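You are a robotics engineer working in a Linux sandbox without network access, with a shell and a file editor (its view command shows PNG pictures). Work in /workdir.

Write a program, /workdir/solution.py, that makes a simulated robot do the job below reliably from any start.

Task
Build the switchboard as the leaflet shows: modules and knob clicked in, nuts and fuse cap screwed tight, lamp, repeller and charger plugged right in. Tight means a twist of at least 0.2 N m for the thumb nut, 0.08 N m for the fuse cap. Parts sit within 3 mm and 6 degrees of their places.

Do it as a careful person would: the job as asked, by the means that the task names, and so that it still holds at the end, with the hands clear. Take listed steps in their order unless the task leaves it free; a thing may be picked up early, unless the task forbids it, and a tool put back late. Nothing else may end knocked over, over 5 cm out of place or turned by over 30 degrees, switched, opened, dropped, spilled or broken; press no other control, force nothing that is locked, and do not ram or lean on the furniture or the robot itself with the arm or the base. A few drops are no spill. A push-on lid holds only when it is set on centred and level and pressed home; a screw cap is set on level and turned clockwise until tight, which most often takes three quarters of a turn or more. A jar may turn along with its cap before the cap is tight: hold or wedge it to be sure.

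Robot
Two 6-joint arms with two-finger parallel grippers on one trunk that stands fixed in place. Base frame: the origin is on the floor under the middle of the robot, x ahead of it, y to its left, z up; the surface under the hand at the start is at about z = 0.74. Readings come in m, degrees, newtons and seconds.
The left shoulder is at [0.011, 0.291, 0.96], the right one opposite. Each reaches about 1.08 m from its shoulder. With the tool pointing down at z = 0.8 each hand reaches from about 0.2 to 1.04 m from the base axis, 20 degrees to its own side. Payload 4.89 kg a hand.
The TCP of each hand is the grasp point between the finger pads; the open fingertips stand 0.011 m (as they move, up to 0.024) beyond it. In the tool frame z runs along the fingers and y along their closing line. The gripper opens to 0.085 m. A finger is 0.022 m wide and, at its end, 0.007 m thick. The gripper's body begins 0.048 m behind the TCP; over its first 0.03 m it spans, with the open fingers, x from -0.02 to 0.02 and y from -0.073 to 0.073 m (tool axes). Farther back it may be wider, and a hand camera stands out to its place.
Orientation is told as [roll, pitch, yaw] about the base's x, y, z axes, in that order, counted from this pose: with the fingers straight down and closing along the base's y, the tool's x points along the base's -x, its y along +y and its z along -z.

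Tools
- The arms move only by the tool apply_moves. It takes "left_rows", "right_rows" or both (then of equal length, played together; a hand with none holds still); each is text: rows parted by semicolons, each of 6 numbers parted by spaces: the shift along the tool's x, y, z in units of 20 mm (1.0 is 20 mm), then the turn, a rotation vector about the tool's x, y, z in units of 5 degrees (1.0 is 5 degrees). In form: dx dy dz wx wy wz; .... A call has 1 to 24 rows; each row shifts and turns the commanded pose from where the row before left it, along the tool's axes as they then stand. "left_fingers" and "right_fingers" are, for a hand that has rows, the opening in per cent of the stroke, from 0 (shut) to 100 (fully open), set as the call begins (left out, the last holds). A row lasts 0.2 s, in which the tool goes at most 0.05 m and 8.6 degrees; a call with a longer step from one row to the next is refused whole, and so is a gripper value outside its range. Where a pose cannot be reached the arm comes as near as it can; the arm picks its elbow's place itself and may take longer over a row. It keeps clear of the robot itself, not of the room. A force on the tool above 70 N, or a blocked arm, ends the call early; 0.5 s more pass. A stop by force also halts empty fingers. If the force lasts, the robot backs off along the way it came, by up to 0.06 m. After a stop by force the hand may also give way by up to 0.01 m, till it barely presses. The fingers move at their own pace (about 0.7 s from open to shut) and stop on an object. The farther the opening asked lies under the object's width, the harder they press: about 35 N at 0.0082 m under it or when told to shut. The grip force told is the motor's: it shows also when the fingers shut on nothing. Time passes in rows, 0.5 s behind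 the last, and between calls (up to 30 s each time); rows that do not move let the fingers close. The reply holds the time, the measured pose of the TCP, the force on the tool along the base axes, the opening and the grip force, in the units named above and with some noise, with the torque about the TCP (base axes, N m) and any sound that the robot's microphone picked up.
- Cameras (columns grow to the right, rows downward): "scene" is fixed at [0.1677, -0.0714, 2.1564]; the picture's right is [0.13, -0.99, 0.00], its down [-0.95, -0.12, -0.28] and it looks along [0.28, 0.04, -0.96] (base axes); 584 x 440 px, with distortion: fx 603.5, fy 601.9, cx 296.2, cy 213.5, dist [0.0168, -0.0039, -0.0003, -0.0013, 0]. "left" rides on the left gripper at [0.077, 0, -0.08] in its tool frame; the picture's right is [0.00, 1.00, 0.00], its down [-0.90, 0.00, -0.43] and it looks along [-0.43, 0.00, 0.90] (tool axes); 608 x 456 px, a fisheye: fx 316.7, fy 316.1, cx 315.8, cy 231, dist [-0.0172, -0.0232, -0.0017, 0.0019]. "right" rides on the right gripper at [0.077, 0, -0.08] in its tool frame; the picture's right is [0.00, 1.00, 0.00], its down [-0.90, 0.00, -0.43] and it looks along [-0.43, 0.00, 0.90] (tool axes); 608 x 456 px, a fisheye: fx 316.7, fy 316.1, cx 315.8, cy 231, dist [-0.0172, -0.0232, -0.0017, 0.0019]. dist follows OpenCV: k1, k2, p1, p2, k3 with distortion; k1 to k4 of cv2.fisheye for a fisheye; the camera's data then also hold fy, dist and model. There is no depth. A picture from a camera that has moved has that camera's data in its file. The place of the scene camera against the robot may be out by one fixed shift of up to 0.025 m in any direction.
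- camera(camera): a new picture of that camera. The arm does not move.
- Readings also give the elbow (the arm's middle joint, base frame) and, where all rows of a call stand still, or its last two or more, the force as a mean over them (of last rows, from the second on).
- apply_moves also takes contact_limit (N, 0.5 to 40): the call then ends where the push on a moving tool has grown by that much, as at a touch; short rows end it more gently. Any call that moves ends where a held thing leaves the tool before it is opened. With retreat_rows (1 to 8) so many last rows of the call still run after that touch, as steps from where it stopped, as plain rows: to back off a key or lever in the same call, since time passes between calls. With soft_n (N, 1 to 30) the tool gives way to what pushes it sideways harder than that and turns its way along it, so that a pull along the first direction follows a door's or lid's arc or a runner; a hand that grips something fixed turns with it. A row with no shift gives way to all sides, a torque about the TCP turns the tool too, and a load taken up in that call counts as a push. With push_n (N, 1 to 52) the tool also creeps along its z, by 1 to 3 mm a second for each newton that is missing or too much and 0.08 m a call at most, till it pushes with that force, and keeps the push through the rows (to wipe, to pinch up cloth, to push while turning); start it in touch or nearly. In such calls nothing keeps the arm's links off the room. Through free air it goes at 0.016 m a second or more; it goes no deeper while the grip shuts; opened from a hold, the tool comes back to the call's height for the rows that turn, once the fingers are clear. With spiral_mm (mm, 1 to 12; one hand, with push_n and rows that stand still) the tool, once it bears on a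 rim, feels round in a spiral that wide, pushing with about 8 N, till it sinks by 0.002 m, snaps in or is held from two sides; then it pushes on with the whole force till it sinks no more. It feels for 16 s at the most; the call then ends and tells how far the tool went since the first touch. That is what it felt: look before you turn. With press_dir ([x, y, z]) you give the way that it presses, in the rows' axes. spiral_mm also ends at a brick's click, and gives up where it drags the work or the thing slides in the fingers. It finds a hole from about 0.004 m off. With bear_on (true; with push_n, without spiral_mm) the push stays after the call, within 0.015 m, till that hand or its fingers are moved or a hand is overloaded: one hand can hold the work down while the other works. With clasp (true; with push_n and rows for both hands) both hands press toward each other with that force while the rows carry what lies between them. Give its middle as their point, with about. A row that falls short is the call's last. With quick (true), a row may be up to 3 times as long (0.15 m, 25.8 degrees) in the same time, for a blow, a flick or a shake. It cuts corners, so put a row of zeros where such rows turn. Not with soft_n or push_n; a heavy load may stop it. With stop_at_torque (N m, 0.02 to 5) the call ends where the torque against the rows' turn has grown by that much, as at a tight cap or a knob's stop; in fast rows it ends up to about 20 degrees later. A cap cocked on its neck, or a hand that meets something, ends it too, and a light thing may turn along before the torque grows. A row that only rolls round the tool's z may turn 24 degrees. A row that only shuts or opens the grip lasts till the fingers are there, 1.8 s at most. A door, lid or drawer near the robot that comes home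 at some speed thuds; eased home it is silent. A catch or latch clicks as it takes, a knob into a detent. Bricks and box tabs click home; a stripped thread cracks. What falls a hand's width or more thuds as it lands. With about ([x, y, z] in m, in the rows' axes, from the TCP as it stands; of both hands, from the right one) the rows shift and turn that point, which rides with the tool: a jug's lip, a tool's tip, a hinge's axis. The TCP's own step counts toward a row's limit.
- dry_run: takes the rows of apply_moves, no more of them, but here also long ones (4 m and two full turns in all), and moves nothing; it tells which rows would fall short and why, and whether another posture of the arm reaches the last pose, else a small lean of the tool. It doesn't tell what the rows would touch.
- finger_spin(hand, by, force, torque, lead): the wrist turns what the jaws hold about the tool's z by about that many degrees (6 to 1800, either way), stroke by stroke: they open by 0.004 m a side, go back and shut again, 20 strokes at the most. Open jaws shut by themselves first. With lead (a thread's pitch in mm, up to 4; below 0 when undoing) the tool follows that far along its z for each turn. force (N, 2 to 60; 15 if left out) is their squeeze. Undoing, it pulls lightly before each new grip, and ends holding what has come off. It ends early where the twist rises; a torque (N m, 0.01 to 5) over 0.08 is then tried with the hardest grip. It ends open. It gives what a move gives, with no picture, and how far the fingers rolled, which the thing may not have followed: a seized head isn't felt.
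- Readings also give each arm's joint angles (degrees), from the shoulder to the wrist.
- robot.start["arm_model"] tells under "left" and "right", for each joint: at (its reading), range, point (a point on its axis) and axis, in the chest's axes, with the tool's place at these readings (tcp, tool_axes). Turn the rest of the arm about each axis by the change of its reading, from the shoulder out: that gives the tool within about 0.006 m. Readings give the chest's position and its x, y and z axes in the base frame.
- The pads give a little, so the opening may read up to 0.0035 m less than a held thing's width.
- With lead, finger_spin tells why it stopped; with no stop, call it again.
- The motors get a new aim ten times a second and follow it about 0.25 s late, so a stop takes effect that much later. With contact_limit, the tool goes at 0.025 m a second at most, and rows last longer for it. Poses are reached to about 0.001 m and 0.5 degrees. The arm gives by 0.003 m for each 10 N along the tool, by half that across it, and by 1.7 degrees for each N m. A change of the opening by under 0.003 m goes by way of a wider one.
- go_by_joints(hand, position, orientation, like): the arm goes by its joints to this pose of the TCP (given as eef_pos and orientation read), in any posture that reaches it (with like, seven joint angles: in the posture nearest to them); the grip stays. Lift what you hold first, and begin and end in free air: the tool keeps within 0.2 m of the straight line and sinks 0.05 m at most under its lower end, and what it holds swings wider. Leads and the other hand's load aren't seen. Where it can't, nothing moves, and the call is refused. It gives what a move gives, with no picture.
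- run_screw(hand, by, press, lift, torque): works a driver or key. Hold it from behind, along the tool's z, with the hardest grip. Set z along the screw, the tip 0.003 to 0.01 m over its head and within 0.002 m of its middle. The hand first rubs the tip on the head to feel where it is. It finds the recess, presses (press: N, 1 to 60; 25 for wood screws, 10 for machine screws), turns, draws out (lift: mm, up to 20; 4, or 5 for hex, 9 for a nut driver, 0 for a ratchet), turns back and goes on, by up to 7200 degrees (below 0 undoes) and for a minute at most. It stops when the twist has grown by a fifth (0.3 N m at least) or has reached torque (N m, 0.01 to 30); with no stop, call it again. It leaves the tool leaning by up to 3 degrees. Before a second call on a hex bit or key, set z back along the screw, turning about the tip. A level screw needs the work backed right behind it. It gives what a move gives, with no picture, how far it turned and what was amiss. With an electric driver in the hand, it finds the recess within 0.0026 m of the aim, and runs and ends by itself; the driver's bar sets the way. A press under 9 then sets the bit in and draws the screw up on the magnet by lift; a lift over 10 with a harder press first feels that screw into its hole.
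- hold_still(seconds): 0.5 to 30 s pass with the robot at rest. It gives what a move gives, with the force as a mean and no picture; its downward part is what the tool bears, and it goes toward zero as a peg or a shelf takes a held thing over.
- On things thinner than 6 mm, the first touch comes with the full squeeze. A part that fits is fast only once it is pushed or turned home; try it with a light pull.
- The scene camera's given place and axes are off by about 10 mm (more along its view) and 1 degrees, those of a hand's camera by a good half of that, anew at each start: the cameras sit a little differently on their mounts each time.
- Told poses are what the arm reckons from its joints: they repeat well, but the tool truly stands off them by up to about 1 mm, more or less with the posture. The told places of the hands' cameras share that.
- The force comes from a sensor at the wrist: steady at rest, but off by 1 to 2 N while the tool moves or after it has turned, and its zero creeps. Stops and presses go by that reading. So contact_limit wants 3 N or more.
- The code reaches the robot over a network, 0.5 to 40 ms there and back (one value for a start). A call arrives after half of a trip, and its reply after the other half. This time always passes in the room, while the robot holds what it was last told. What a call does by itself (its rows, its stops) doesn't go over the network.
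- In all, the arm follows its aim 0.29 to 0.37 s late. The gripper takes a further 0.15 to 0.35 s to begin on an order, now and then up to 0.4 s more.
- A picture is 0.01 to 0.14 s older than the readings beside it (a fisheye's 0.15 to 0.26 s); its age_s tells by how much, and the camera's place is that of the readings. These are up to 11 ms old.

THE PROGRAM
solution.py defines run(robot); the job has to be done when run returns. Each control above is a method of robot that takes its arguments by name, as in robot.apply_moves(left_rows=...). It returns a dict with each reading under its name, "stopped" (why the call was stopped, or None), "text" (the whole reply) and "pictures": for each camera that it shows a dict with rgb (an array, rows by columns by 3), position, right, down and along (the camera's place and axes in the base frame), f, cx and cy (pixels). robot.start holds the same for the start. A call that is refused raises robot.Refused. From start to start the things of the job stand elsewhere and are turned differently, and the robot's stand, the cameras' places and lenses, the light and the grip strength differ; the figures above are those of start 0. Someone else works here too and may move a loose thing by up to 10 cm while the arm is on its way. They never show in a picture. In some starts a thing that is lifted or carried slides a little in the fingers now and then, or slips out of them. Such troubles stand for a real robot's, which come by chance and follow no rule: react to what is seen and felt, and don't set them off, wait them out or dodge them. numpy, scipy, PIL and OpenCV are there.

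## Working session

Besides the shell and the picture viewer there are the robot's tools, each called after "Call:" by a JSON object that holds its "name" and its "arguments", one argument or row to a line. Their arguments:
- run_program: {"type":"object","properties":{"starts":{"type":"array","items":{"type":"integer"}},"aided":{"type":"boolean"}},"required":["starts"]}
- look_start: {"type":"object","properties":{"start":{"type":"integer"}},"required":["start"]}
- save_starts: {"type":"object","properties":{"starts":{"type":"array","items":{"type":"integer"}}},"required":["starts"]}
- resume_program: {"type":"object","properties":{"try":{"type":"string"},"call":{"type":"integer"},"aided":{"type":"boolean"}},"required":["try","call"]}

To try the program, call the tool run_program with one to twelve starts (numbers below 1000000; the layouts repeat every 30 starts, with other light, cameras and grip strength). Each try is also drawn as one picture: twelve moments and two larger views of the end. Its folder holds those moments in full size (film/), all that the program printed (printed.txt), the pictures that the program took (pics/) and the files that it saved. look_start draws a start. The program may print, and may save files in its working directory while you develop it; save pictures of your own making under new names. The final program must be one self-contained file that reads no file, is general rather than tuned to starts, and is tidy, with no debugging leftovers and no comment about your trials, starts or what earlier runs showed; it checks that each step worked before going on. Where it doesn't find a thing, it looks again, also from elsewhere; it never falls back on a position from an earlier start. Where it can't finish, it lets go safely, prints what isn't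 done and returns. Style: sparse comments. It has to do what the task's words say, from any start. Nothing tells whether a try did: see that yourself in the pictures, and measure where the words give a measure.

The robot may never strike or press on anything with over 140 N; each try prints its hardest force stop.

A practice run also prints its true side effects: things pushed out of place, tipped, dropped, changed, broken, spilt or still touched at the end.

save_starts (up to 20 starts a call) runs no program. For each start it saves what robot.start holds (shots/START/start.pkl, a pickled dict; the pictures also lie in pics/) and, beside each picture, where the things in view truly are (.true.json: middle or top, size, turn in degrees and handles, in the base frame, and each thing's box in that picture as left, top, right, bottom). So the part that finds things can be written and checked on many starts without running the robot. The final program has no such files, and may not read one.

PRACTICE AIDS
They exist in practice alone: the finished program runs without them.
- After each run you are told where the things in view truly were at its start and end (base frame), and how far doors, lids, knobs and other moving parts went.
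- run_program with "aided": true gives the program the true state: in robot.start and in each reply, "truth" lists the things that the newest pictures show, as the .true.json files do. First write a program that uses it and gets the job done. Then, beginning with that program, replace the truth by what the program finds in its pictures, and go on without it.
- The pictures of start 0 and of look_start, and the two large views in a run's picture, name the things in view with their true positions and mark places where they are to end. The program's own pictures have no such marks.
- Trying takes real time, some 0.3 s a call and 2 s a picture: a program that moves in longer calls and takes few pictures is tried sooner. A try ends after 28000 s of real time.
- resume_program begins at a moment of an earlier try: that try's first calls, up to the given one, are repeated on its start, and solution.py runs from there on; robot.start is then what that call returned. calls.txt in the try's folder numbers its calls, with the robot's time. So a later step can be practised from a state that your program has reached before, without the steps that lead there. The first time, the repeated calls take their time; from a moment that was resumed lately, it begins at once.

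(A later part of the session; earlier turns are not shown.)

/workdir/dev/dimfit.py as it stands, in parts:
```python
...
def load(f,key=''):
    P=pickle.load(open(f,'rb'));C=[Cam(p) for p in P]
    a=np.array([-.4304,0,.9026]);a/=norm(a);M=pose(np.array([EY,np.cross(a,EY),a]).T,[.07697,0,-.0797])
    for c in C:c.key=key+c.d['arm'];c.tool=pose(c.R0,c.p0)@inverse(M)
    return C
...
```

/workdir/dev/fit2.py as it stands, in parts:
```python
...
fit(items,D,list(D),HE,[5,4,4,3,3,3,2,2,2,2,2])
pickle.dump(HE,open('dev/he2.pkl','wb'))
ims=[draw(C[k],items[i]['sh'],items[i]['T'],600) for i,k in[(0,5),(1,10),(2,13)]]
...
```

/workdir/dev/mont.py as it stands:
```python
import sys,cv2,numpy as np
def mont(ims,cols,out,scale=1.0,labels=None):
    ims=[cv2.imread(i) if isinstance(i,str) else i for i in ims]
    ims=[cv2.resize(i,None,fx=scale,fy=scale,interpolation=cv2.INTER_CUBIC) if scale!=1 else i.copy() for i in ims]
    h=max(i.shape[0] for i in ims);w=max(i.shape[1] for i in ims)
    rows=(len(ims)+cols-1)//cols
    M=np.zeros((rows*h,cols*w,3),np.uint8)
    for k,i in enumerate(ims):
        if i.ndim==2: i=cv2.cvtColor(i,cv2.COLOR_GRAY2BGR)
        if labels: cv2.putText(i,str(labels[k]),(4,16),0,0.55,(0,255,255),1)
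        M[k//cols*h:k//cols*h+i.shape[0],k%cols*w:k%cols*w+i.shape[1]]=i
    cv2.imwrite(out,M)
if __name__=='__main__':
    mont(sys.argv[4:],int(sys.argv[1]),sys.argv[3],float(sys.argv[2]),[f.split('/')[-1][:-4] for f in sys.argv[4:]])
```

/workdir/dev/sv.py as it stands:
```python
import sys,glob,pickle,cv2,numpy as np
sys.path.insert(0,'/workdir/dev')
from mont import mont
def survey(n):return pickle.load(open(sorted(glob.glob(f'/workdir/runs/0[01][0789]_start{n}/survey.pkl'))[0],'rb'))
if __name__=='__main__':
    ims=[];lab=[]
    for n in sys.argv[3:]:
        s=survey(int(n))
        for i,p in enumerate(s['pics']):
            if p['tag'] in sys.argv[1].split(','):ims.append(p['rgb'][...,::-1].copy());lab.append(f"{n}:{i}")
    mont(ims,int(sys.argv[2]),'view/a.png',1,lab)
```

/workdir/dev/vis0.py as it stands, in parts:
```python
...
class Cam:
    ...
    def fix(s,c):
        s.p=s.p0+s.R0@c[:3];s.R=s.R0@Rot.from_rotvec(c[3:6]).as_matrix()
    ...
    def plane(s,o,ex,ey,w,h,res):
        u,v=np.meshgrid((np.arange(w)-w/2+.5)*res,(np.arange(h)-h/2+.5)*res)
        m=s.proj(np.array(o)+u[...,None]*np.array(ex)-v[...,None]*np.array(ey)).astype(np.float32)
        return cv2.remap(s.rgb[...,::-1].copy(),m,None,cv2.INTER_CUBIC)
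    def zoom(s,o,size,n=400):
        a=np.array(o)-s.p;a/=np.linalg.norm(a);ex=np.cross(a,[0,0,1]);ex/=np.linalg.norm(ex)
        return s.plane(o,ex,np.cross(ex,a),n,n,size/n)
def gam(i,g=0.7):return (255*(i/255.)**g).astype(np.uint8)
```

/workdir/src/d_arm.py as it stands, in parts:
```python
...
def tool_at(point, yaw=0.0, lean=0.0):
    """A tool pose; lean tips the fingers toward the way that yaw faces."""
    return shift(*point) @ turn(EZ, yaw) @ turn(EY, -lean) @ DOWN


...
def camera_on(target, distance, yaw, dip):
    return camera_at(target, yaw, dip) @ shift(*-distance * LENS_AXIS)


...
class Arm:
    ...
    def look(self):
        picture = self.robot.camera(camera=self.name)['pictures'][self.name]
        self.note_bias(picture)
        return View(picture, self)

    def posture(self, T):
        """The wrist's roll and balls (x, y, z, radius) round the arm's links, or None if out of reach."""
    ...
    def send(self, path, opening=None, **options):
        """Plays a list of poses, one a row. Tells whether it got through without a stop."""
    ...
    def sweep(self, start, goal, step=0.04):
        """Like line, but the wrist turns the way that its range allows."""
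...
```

View /workdir/view/a.png

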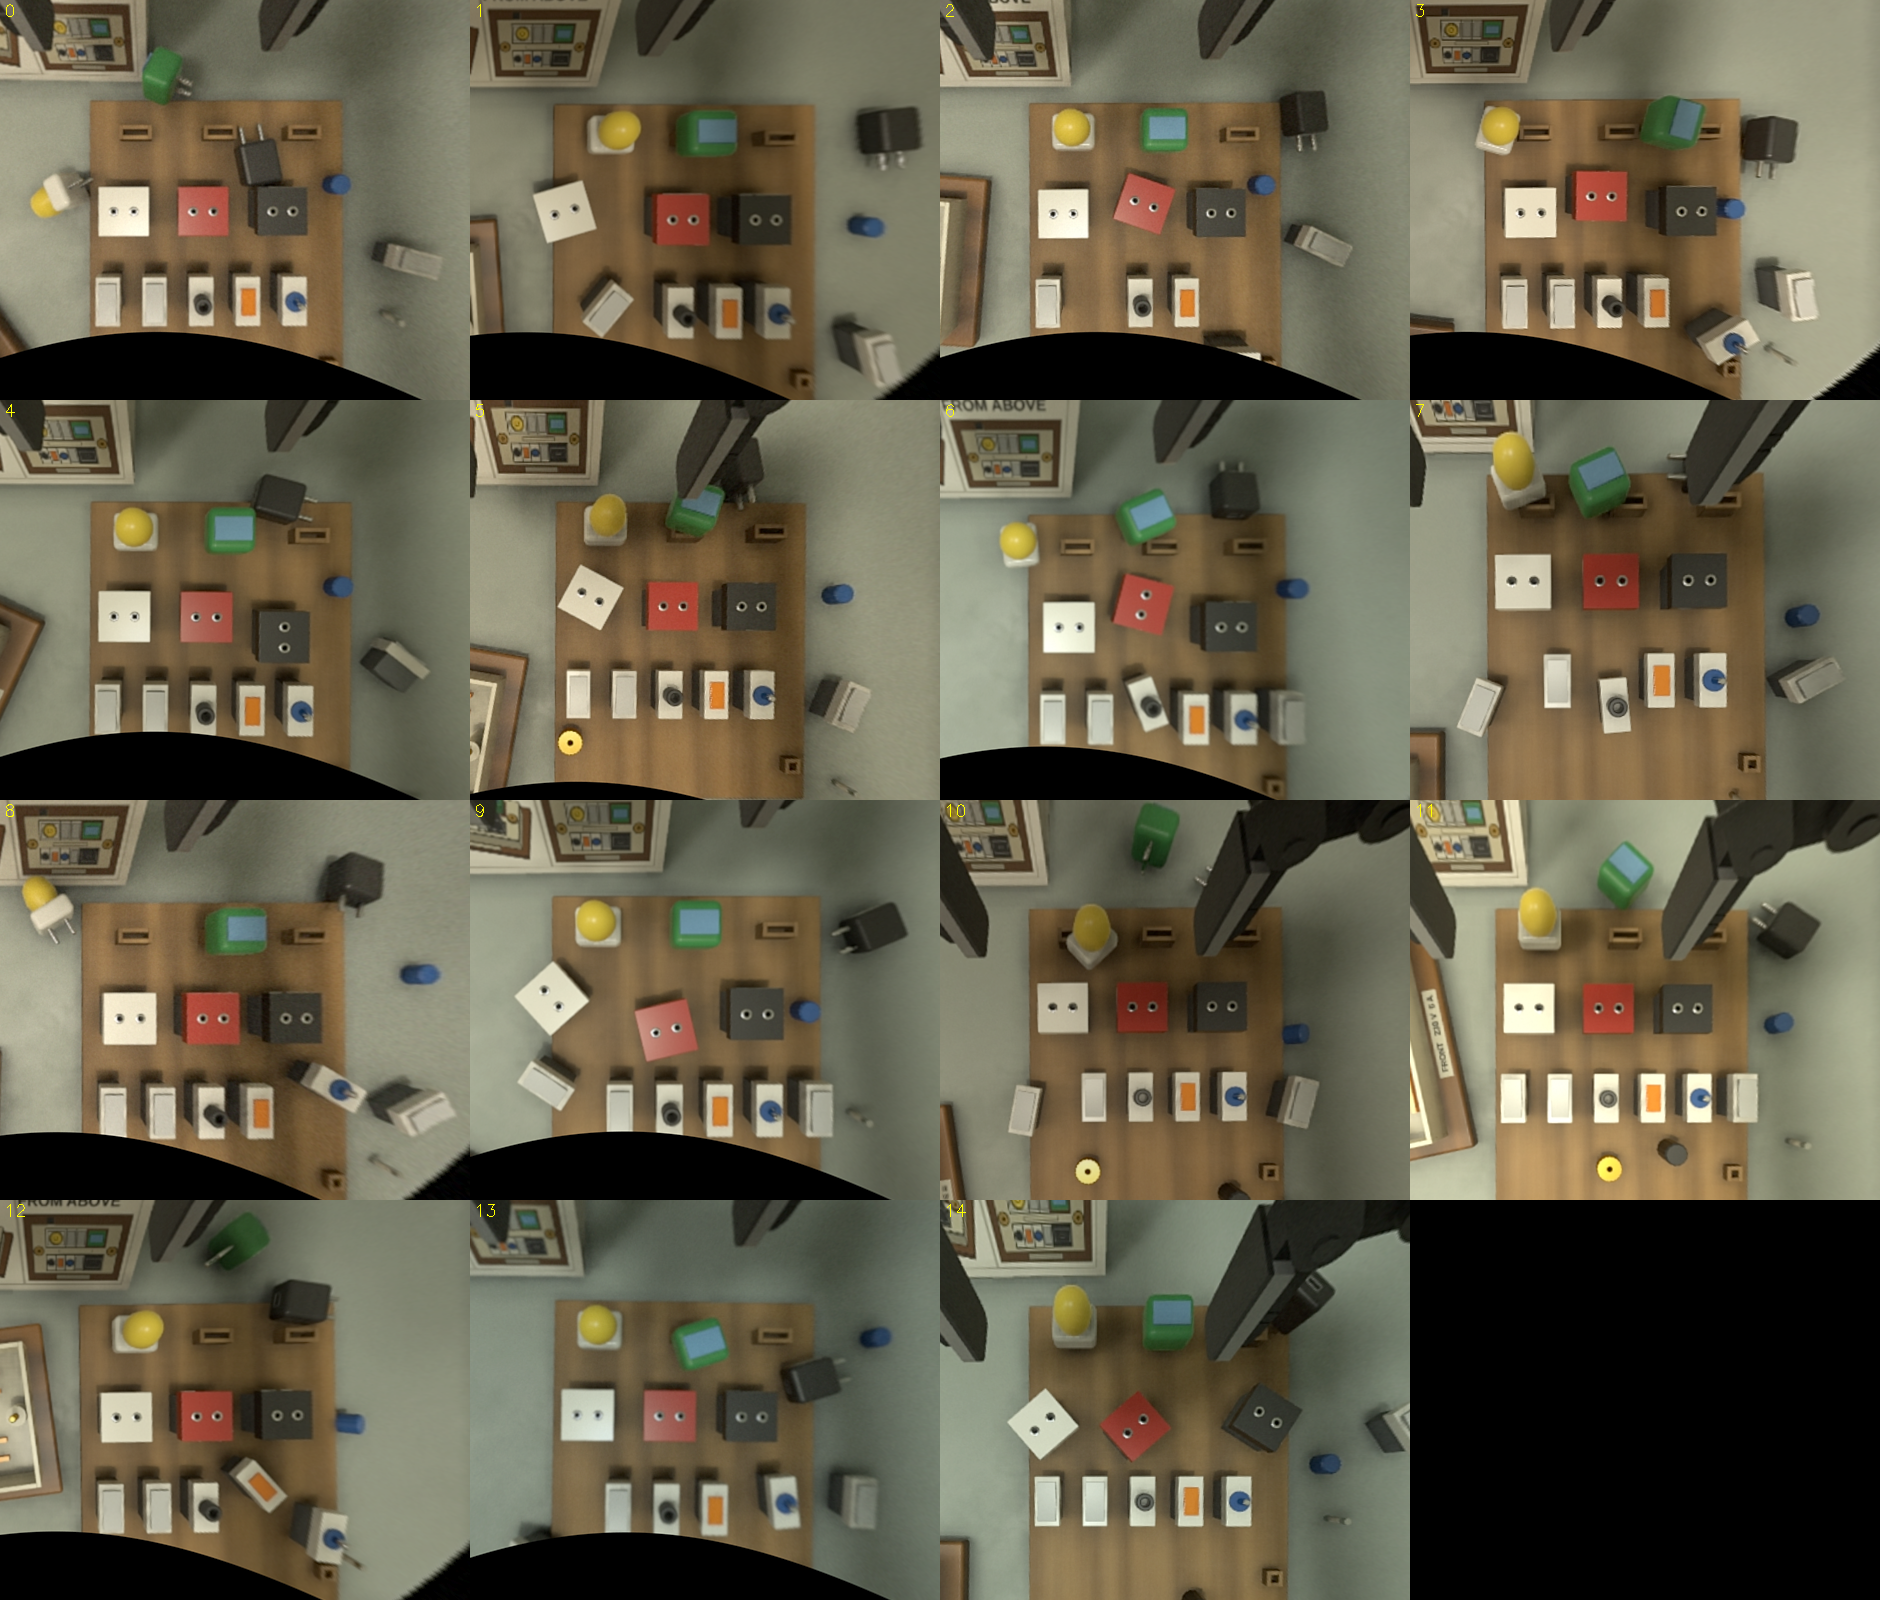

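View /workdir/view/b.png

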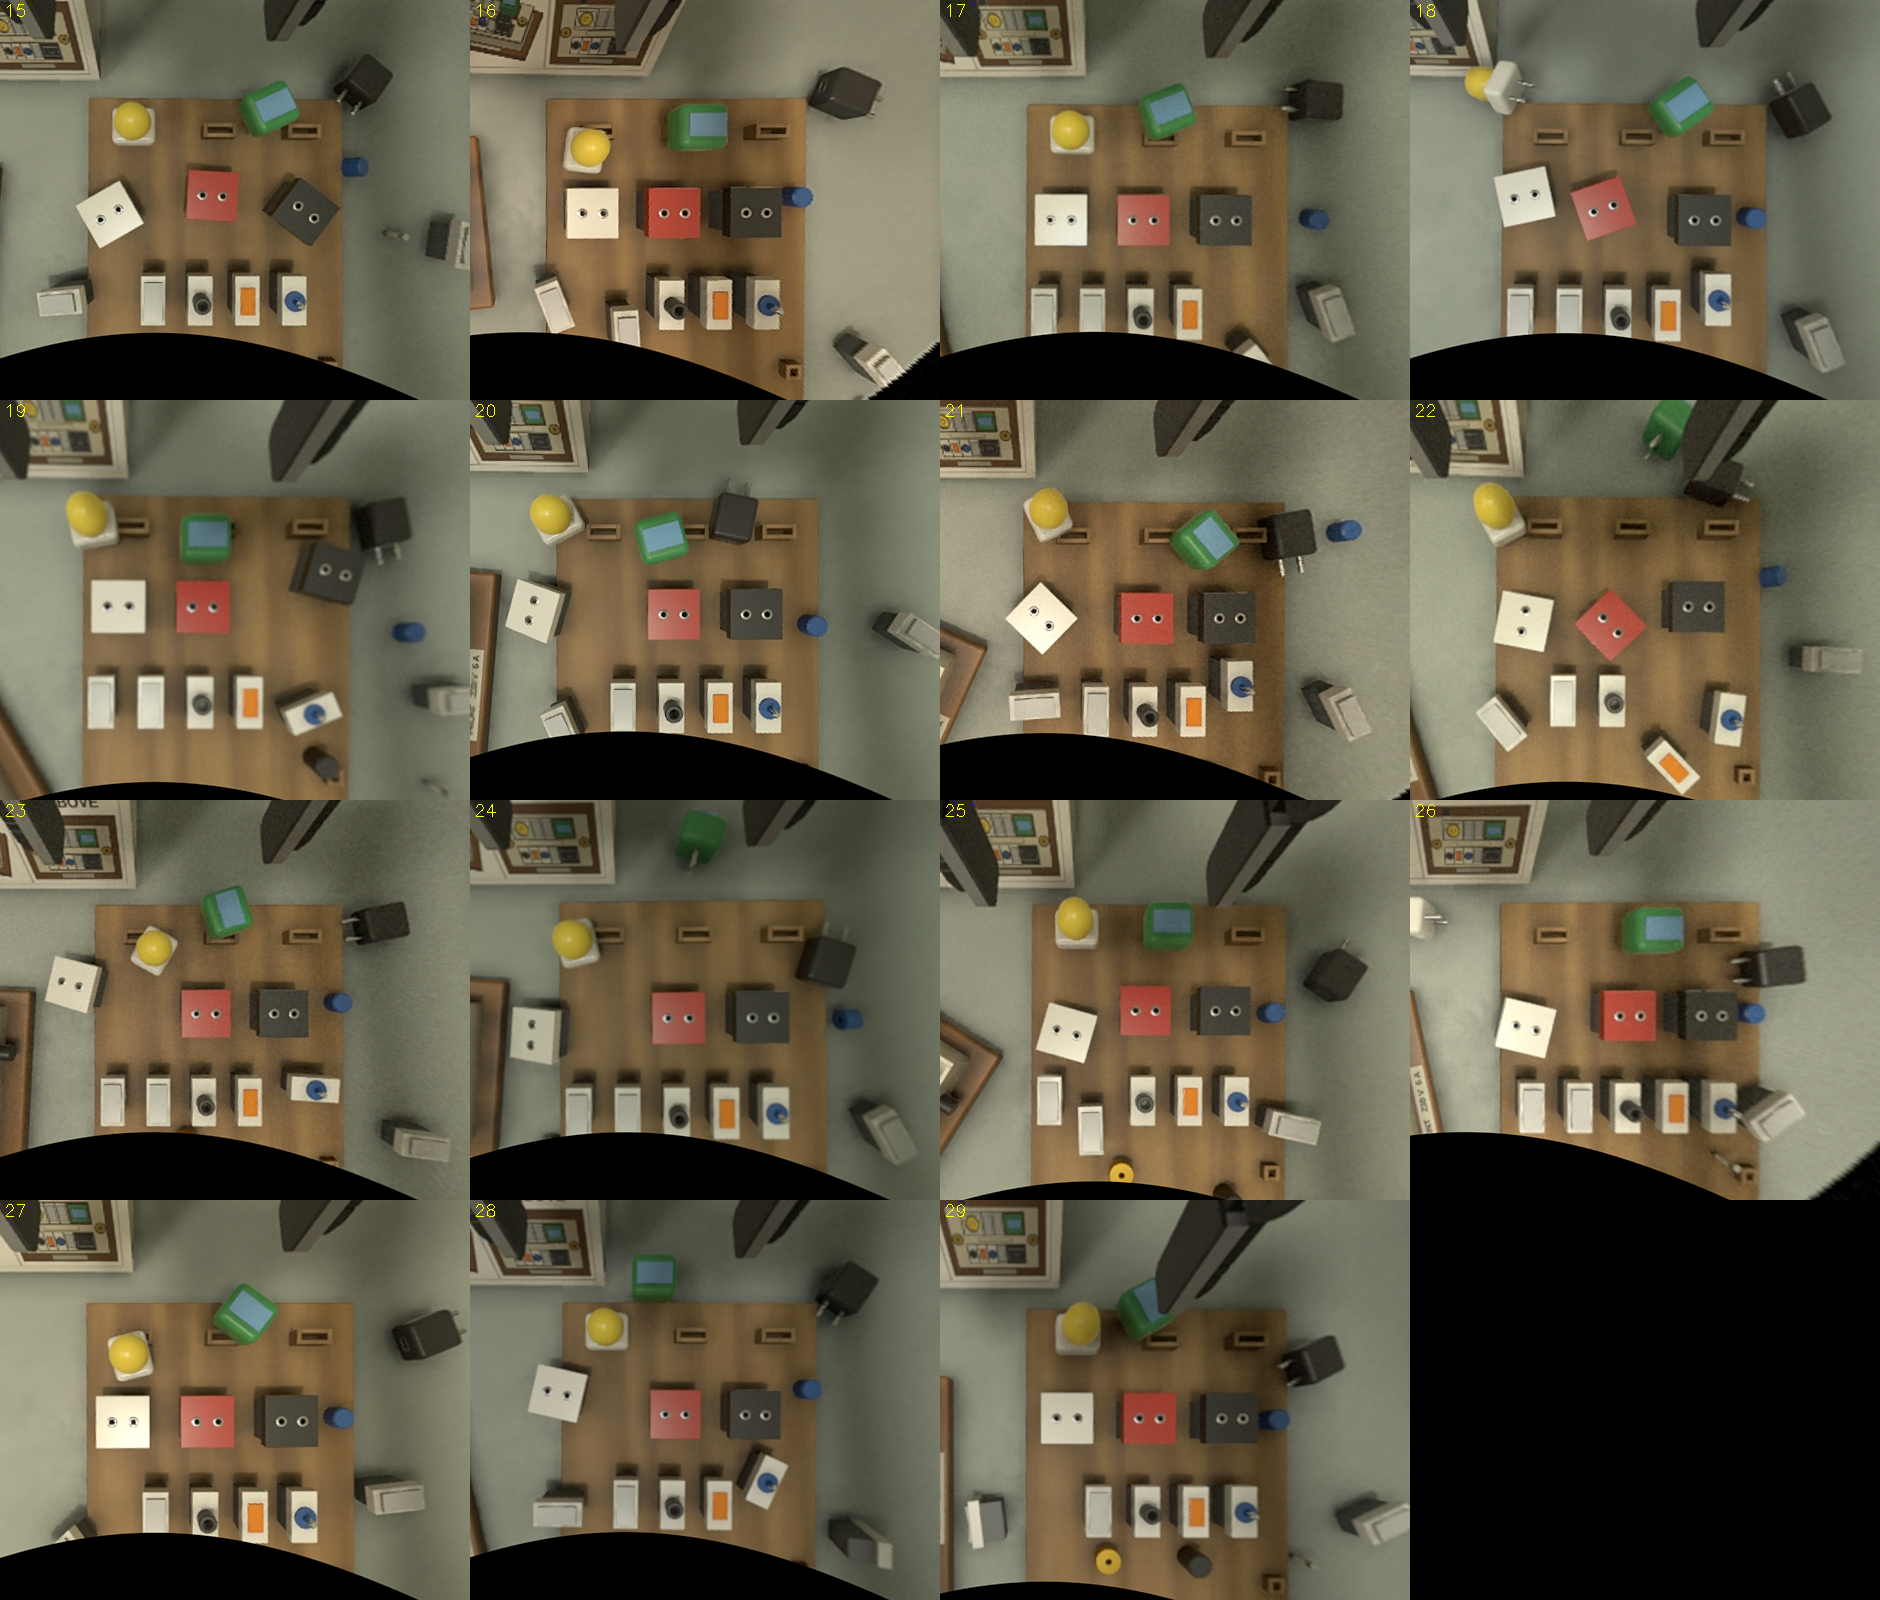

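```bash
cd /workdir; cat > dev/t1.py <<'E'
from sv import *
from vis0 import *
ims=[];lab=[]
def px(n,u,v,z):
    u-=470*(n%15%4);v-=400*(n%15//4)
    return np.array([.70-(v-200)*.001,-.28-(u-235)*.001,z])
for n,p in [(2,[.77,-.17,.785]),(2,[.77,-.255,.78]),(8,px(8,45,905,.76)),(0,px(0,165,75,.765)),(12,px(12,297,1302,.765)),(21,px(21,1287,540,.755)),(27,px(27,422,1335,.76))]:
    s=survey(n);tr={t['name']:np.array(t['centre']) for t in s['truth']};o=tr['fuse module']-[.603,-.243,.77]
    for q in [q for q in s['pics'] if q['tag']=='plugs']:
        c=Cam(q,np.array([0,0,-.003,0,0,0]))
        ims.append(gam(c.zoom(np.array(p)+o,.1,260),.7));lab.append(n)
mont(ims,8,f'view/a.png',1,lab)
E
python dev/t1.py
```

```text
(no output)
```

View /workdir/view/a.png

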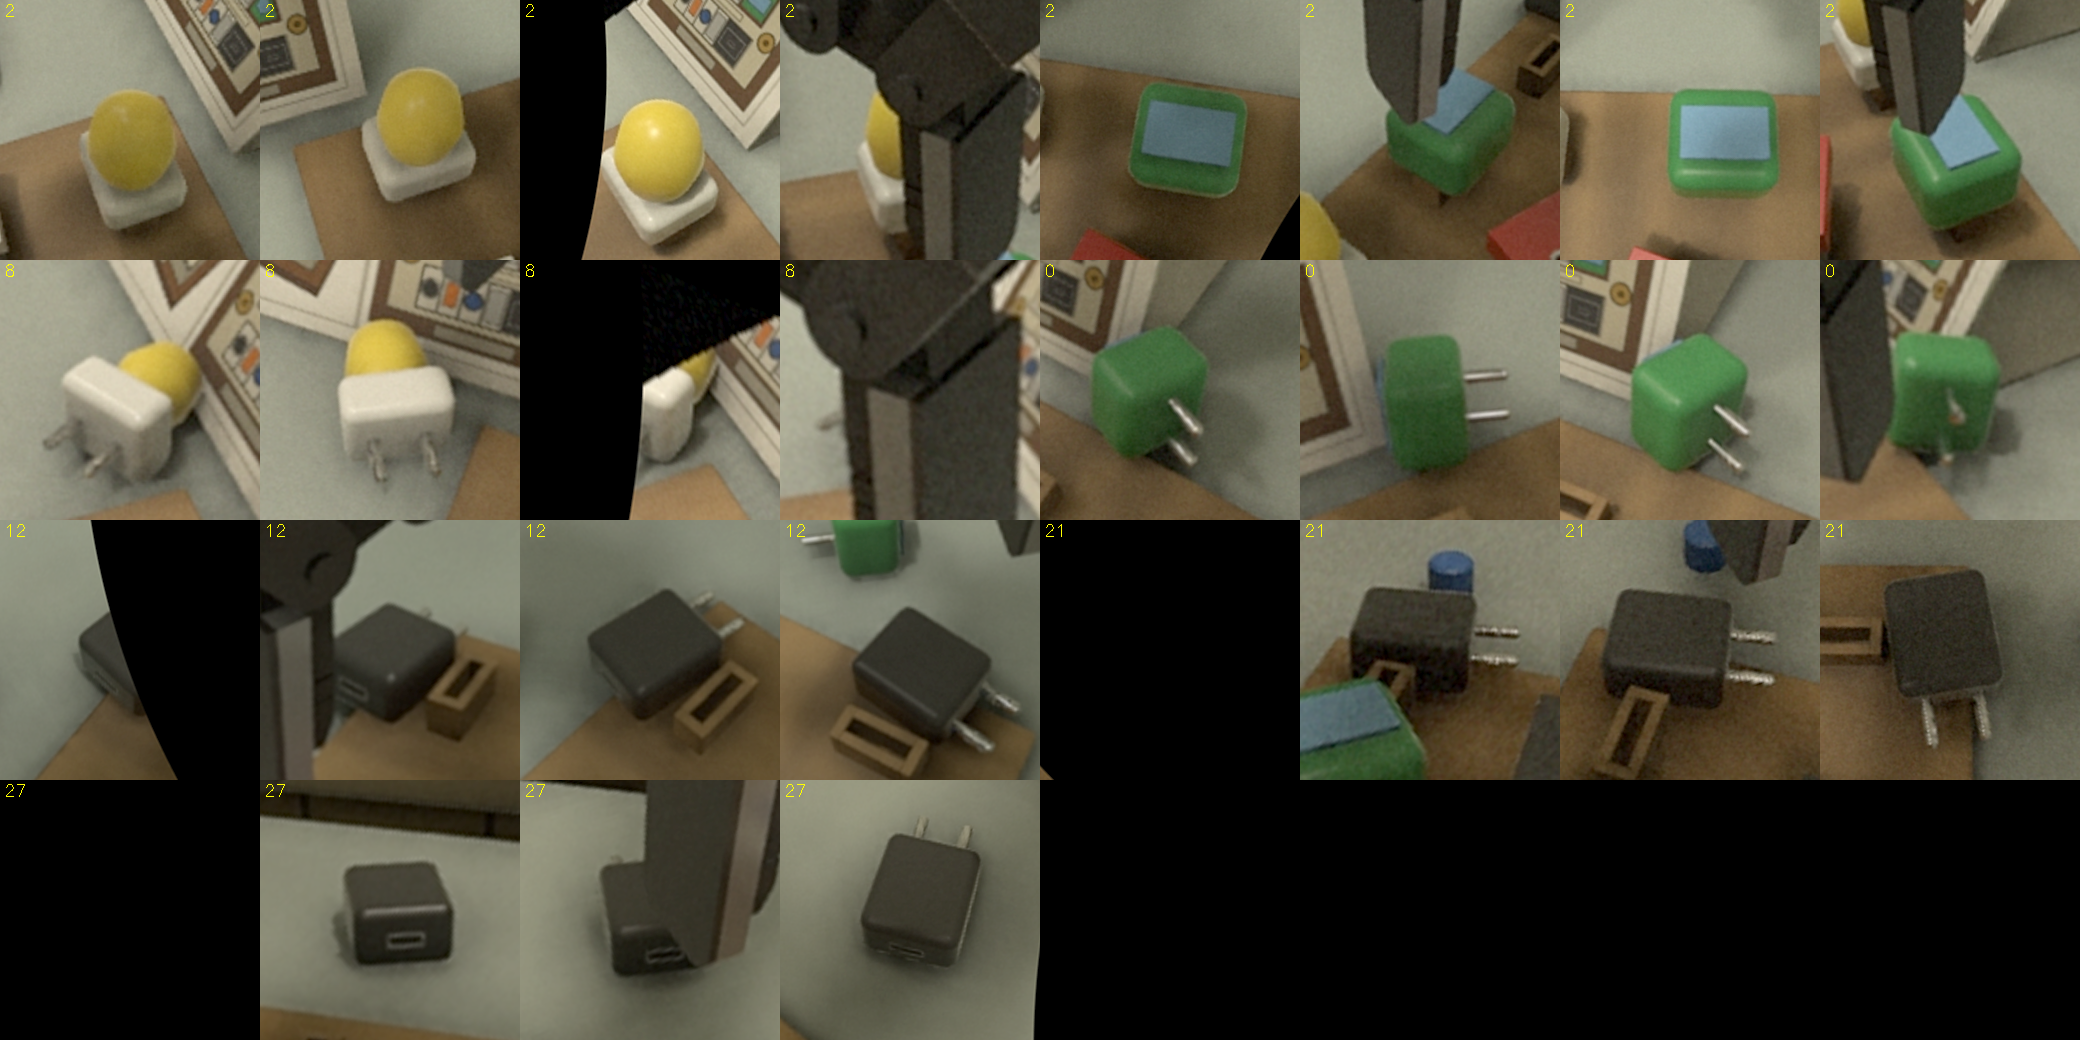

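```bash
cd /workdir; cat > dev/hand.py <<'E'

import pickle
PICS=[]
class View:
    def __init__(s,p,arm):
        p=dict(p);p['arm']=arm.name;p['width']=arm.width;PICS.append(p)
def run(robot):
    L,R=Arm(robot,'left'),Arm(robot,'right')
    c=np.array([.5,-.15,.95])
    R.send(R.sweep(R.aim,tool_at(c)))
    T=camera_on(c+[0,0,.06],.26,-90,15);print(L.posture(T))
    L.send(L.sweep(L.aim,T)+[T])
    for yaw,op in [(0,85.3),(90,85.3),(90,40),(90,6),(-90,23),(-45,23),(0,0)]:
        T=tool_at(c,yaw);R.send(R.sweep(R.aim,T)+[T]*5,op);R.look();L.look();PICS[-1]['other']=(R.tool,R.width)
    pickle.dump(PICS,open('hand.pkl','wb'))
E
cat src/a_geom.py src/d_arm.py dev/hand.py > solution.py
```

```text
(no output)
```

Call:
{"name": "run_program", "arguments": {
  "starts": [0],
  "aided": true
}}

```text
start 0: the program ran to its end; ended at 30 s after 24 calls; force stops 0; side effects: none; picture: runs/011_start0/film.png
truly, at the start (base frame, m): surface box middle [0.463, 0.035, 0.777], turned 125.0 degrees; module grid middle [0.498, 0.312, 0.756], turned 24.0 degrees; cover plate middle [0.703, 0.383, 0.772], turned -80.0 degrees; cartridge fuse middle [0.574, -0.447, 0.752], turned -96.0 degrees; socket module middle [0.688, -0.17, 0.764], turned -90.0 degrees; switch module middle [0.603, -0.155, 0.766], turned -90.0 degrees; switch module middle [0.603, -0.199, 0.766], turned -90.0 degrees; socket module middle [0.688, -0.245, 0.764], turned -90.0 degrees; fuse module middle [0.603, -0.243, 0.77], turned -90.0 degrees; pilot module middle [0.603, -0.287, 0.765], turned -90.0 degrees; dimmer module middle [0.603, -0.331, 0.771], turned -90.0 degrees; switch module middle [0.637, -0.455, 0.758], turned -14.0 degrees; socket module middle [0.688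, -0.32, 0.764], turned -90.0 degrees; thumb nut middle [0.523, -0.165, 0.755], turned -90.0 degrees; thumb nut middle [0.457, -0.199, 0.747], turned -157.0 degrees; fuse cap middle [0.511, -0.342, 0.76], turned 31.0 degrees
truly, at the end (base frame, m): surface box middle [0.463, 0.035, 0.777], turned 125.0 degrees; module grid middle [0.498, 0.312, 0.756], turned 24.0 degrees; cover plate middle [0.703, 0.383, 0.772], turned -80.0 degrees; cartridge fuse middle [0.574, -0.447, 0.752], turned -96.0 degrees; socket module middle [0.688, -0.17, 0.764], turned -90.0 degrees; switch module middle [0.603, -0.155, 0.766], turned -90.0 degrees; switch module middle [0.603, -0.199, 0.766], turned -90.0 degrees; socket module middle [0.688, -0.245, 0.764], turned -90.0 degrees; fuse module middle [0.603, -0.243, 0.77], turned -90.0 degrees; pilot module middle [0.603, -0.287, 0.765], turned -90.0 degrees; dimmer module middle [0.603, -0.331, 0.771], turned -90.0 degrees; switch module middle [0.637, -0.455, 0.758], turned -14.0 degrees; socket module middle [0.688, -0.32, 0.764], turned -90.0 degrees; thumb nut middle [0.523, -0.165, 0.755], turned -90.0 degrees; thumb nut middle [0.457, -0.199, 0.747], turned -157.0 degrees; fuse cap middle [0.511, -0.342, 0.76], turned 31.0 degrees
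(np.float64(-69.41615695894156), array([[0.5       , 0.18979781, 1.25426841, 0.056     ],
       [0.3876388 , 0.20199486, 1.20919212, 0.056     ],
       [0.44095516, 0.33926026, 1.21453895, 0.056     ],
       [0.26623954, 0.36952205, 1.29892549, 0.045     ],
       [0.0943674 , 0.4114421 , 1.38331204, 0.062     ]]))
```

```bash
cd /workdir; cp runs/011_start0/hand.pkl dev/; cat > dev/t1.py <<'E'
from dimfit import *
C=load('dev/hand.pkl');HE=pickle.load(open('dev/he2.pkl','rb'))
ims=[]
for c in C[1::2]:
    c.fix(HE['left']);T,w=c.d['other']
    im=gam(c.plane(T[:3,3]+[0,0,.08],[-1,0,0],[0,0,1],520,520,.0005),.5)
    for k in range(-12,13,2):
        u=int(260+k*20);im[::4,u]=(0,255,255);cv2.putText(im,str(k*10),(u-10,515),0,.33,(0,0,255));
        v=int(420-(k+8)*20);im[v,::4]=(0,255,255);cv2.putText(im,str((k+8)*10),(0,v),0,.33,(0,0,255))
    ims.append(im)
mont(ims,4,'view/a.png')
E
python dev/t1.py
```

```text
(no output)
```

View /workdir/view/a.png

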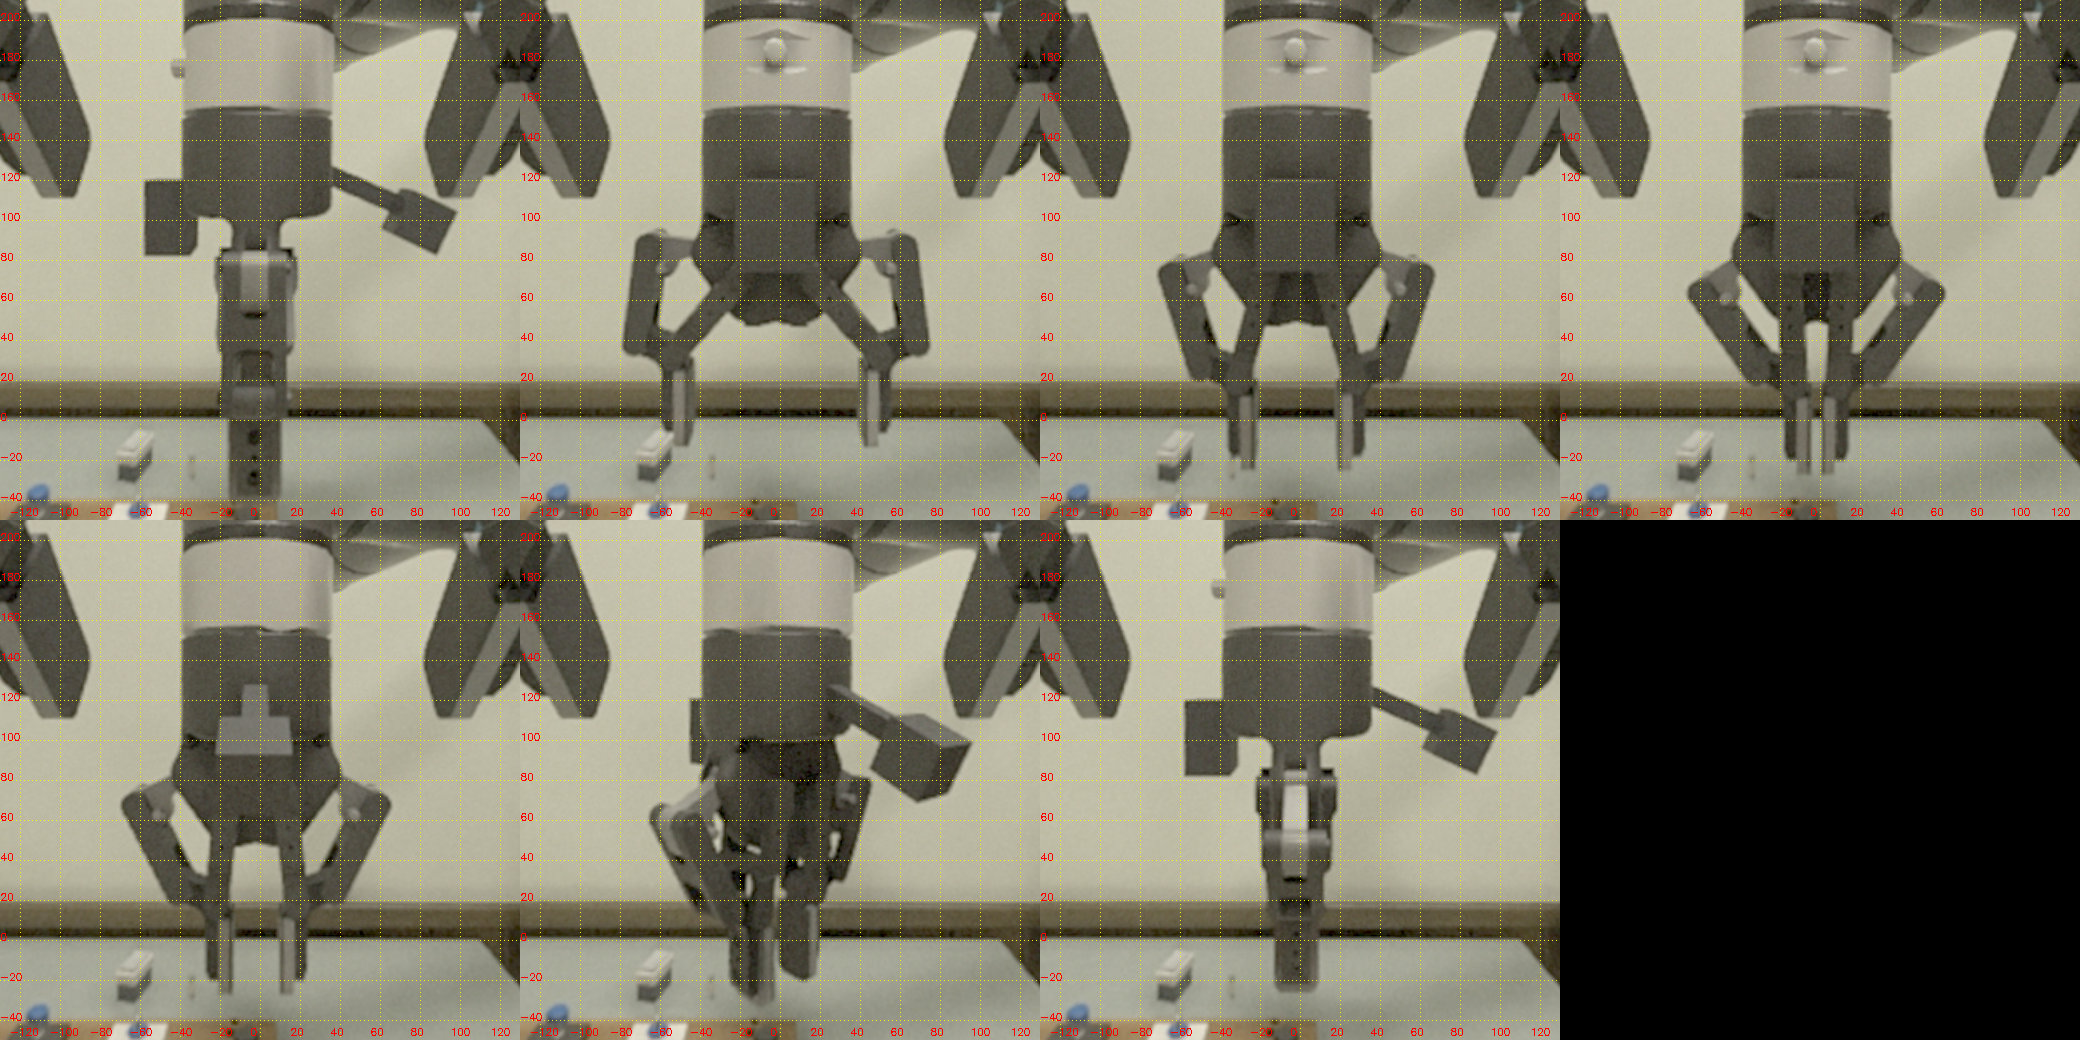

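```bash
cd /workdir; cat > dev/t1.py <<'E'
from dimfit import *
C=load('dev/hand.pkl');HE=pickle.load(open('dev/he2.pkl','rb'))
ims=[]
for c in [C[3],C[9],C[13]]:
    c.fix(HE['left']);T,w=c.d['other'];print(w)
    im=gam(c.plane(T[:3,3]+[-.03*(c is not C[13]),0.011,.03],[-1,0,0],[0,0,1],640,640,.0002),.5)
    for k in range(-12,13,1):
        u=int(320+k*50-150*(c is not C[13]));v=int(470-k*50)
        if 0<=u<640:im[::4,u]=(0,255,255);cv2.putText(im,str(k*10),(u-10,635),0,.4,(0,0,255));
        if 0<=v<640:im[v,::4]=(0,255,255);cv2.putText(im,str(k*10),(0,v),0,.4,(0,0,255))
    ims.append(im)
for c in [C[2],C[4],C[6]]:
    ims.append(gam(cv2.resize(c.rgb[230:,230:230+213,::-1],None,fx=3,fy=3,interpolation=cv2.INTER_CUBIC),.5)[:640] if c is not C[2] else gam(cv2.resize(c.rgb[230:,380:380+213,::-1],None,fx=3,fy=3,interpolation=cv2.INTER_CUBIC),.5)[:640])
mont(ims,3,'view/a.png')
E
python dev/t1.py
```

```text
85.3
23.2
0.0
```

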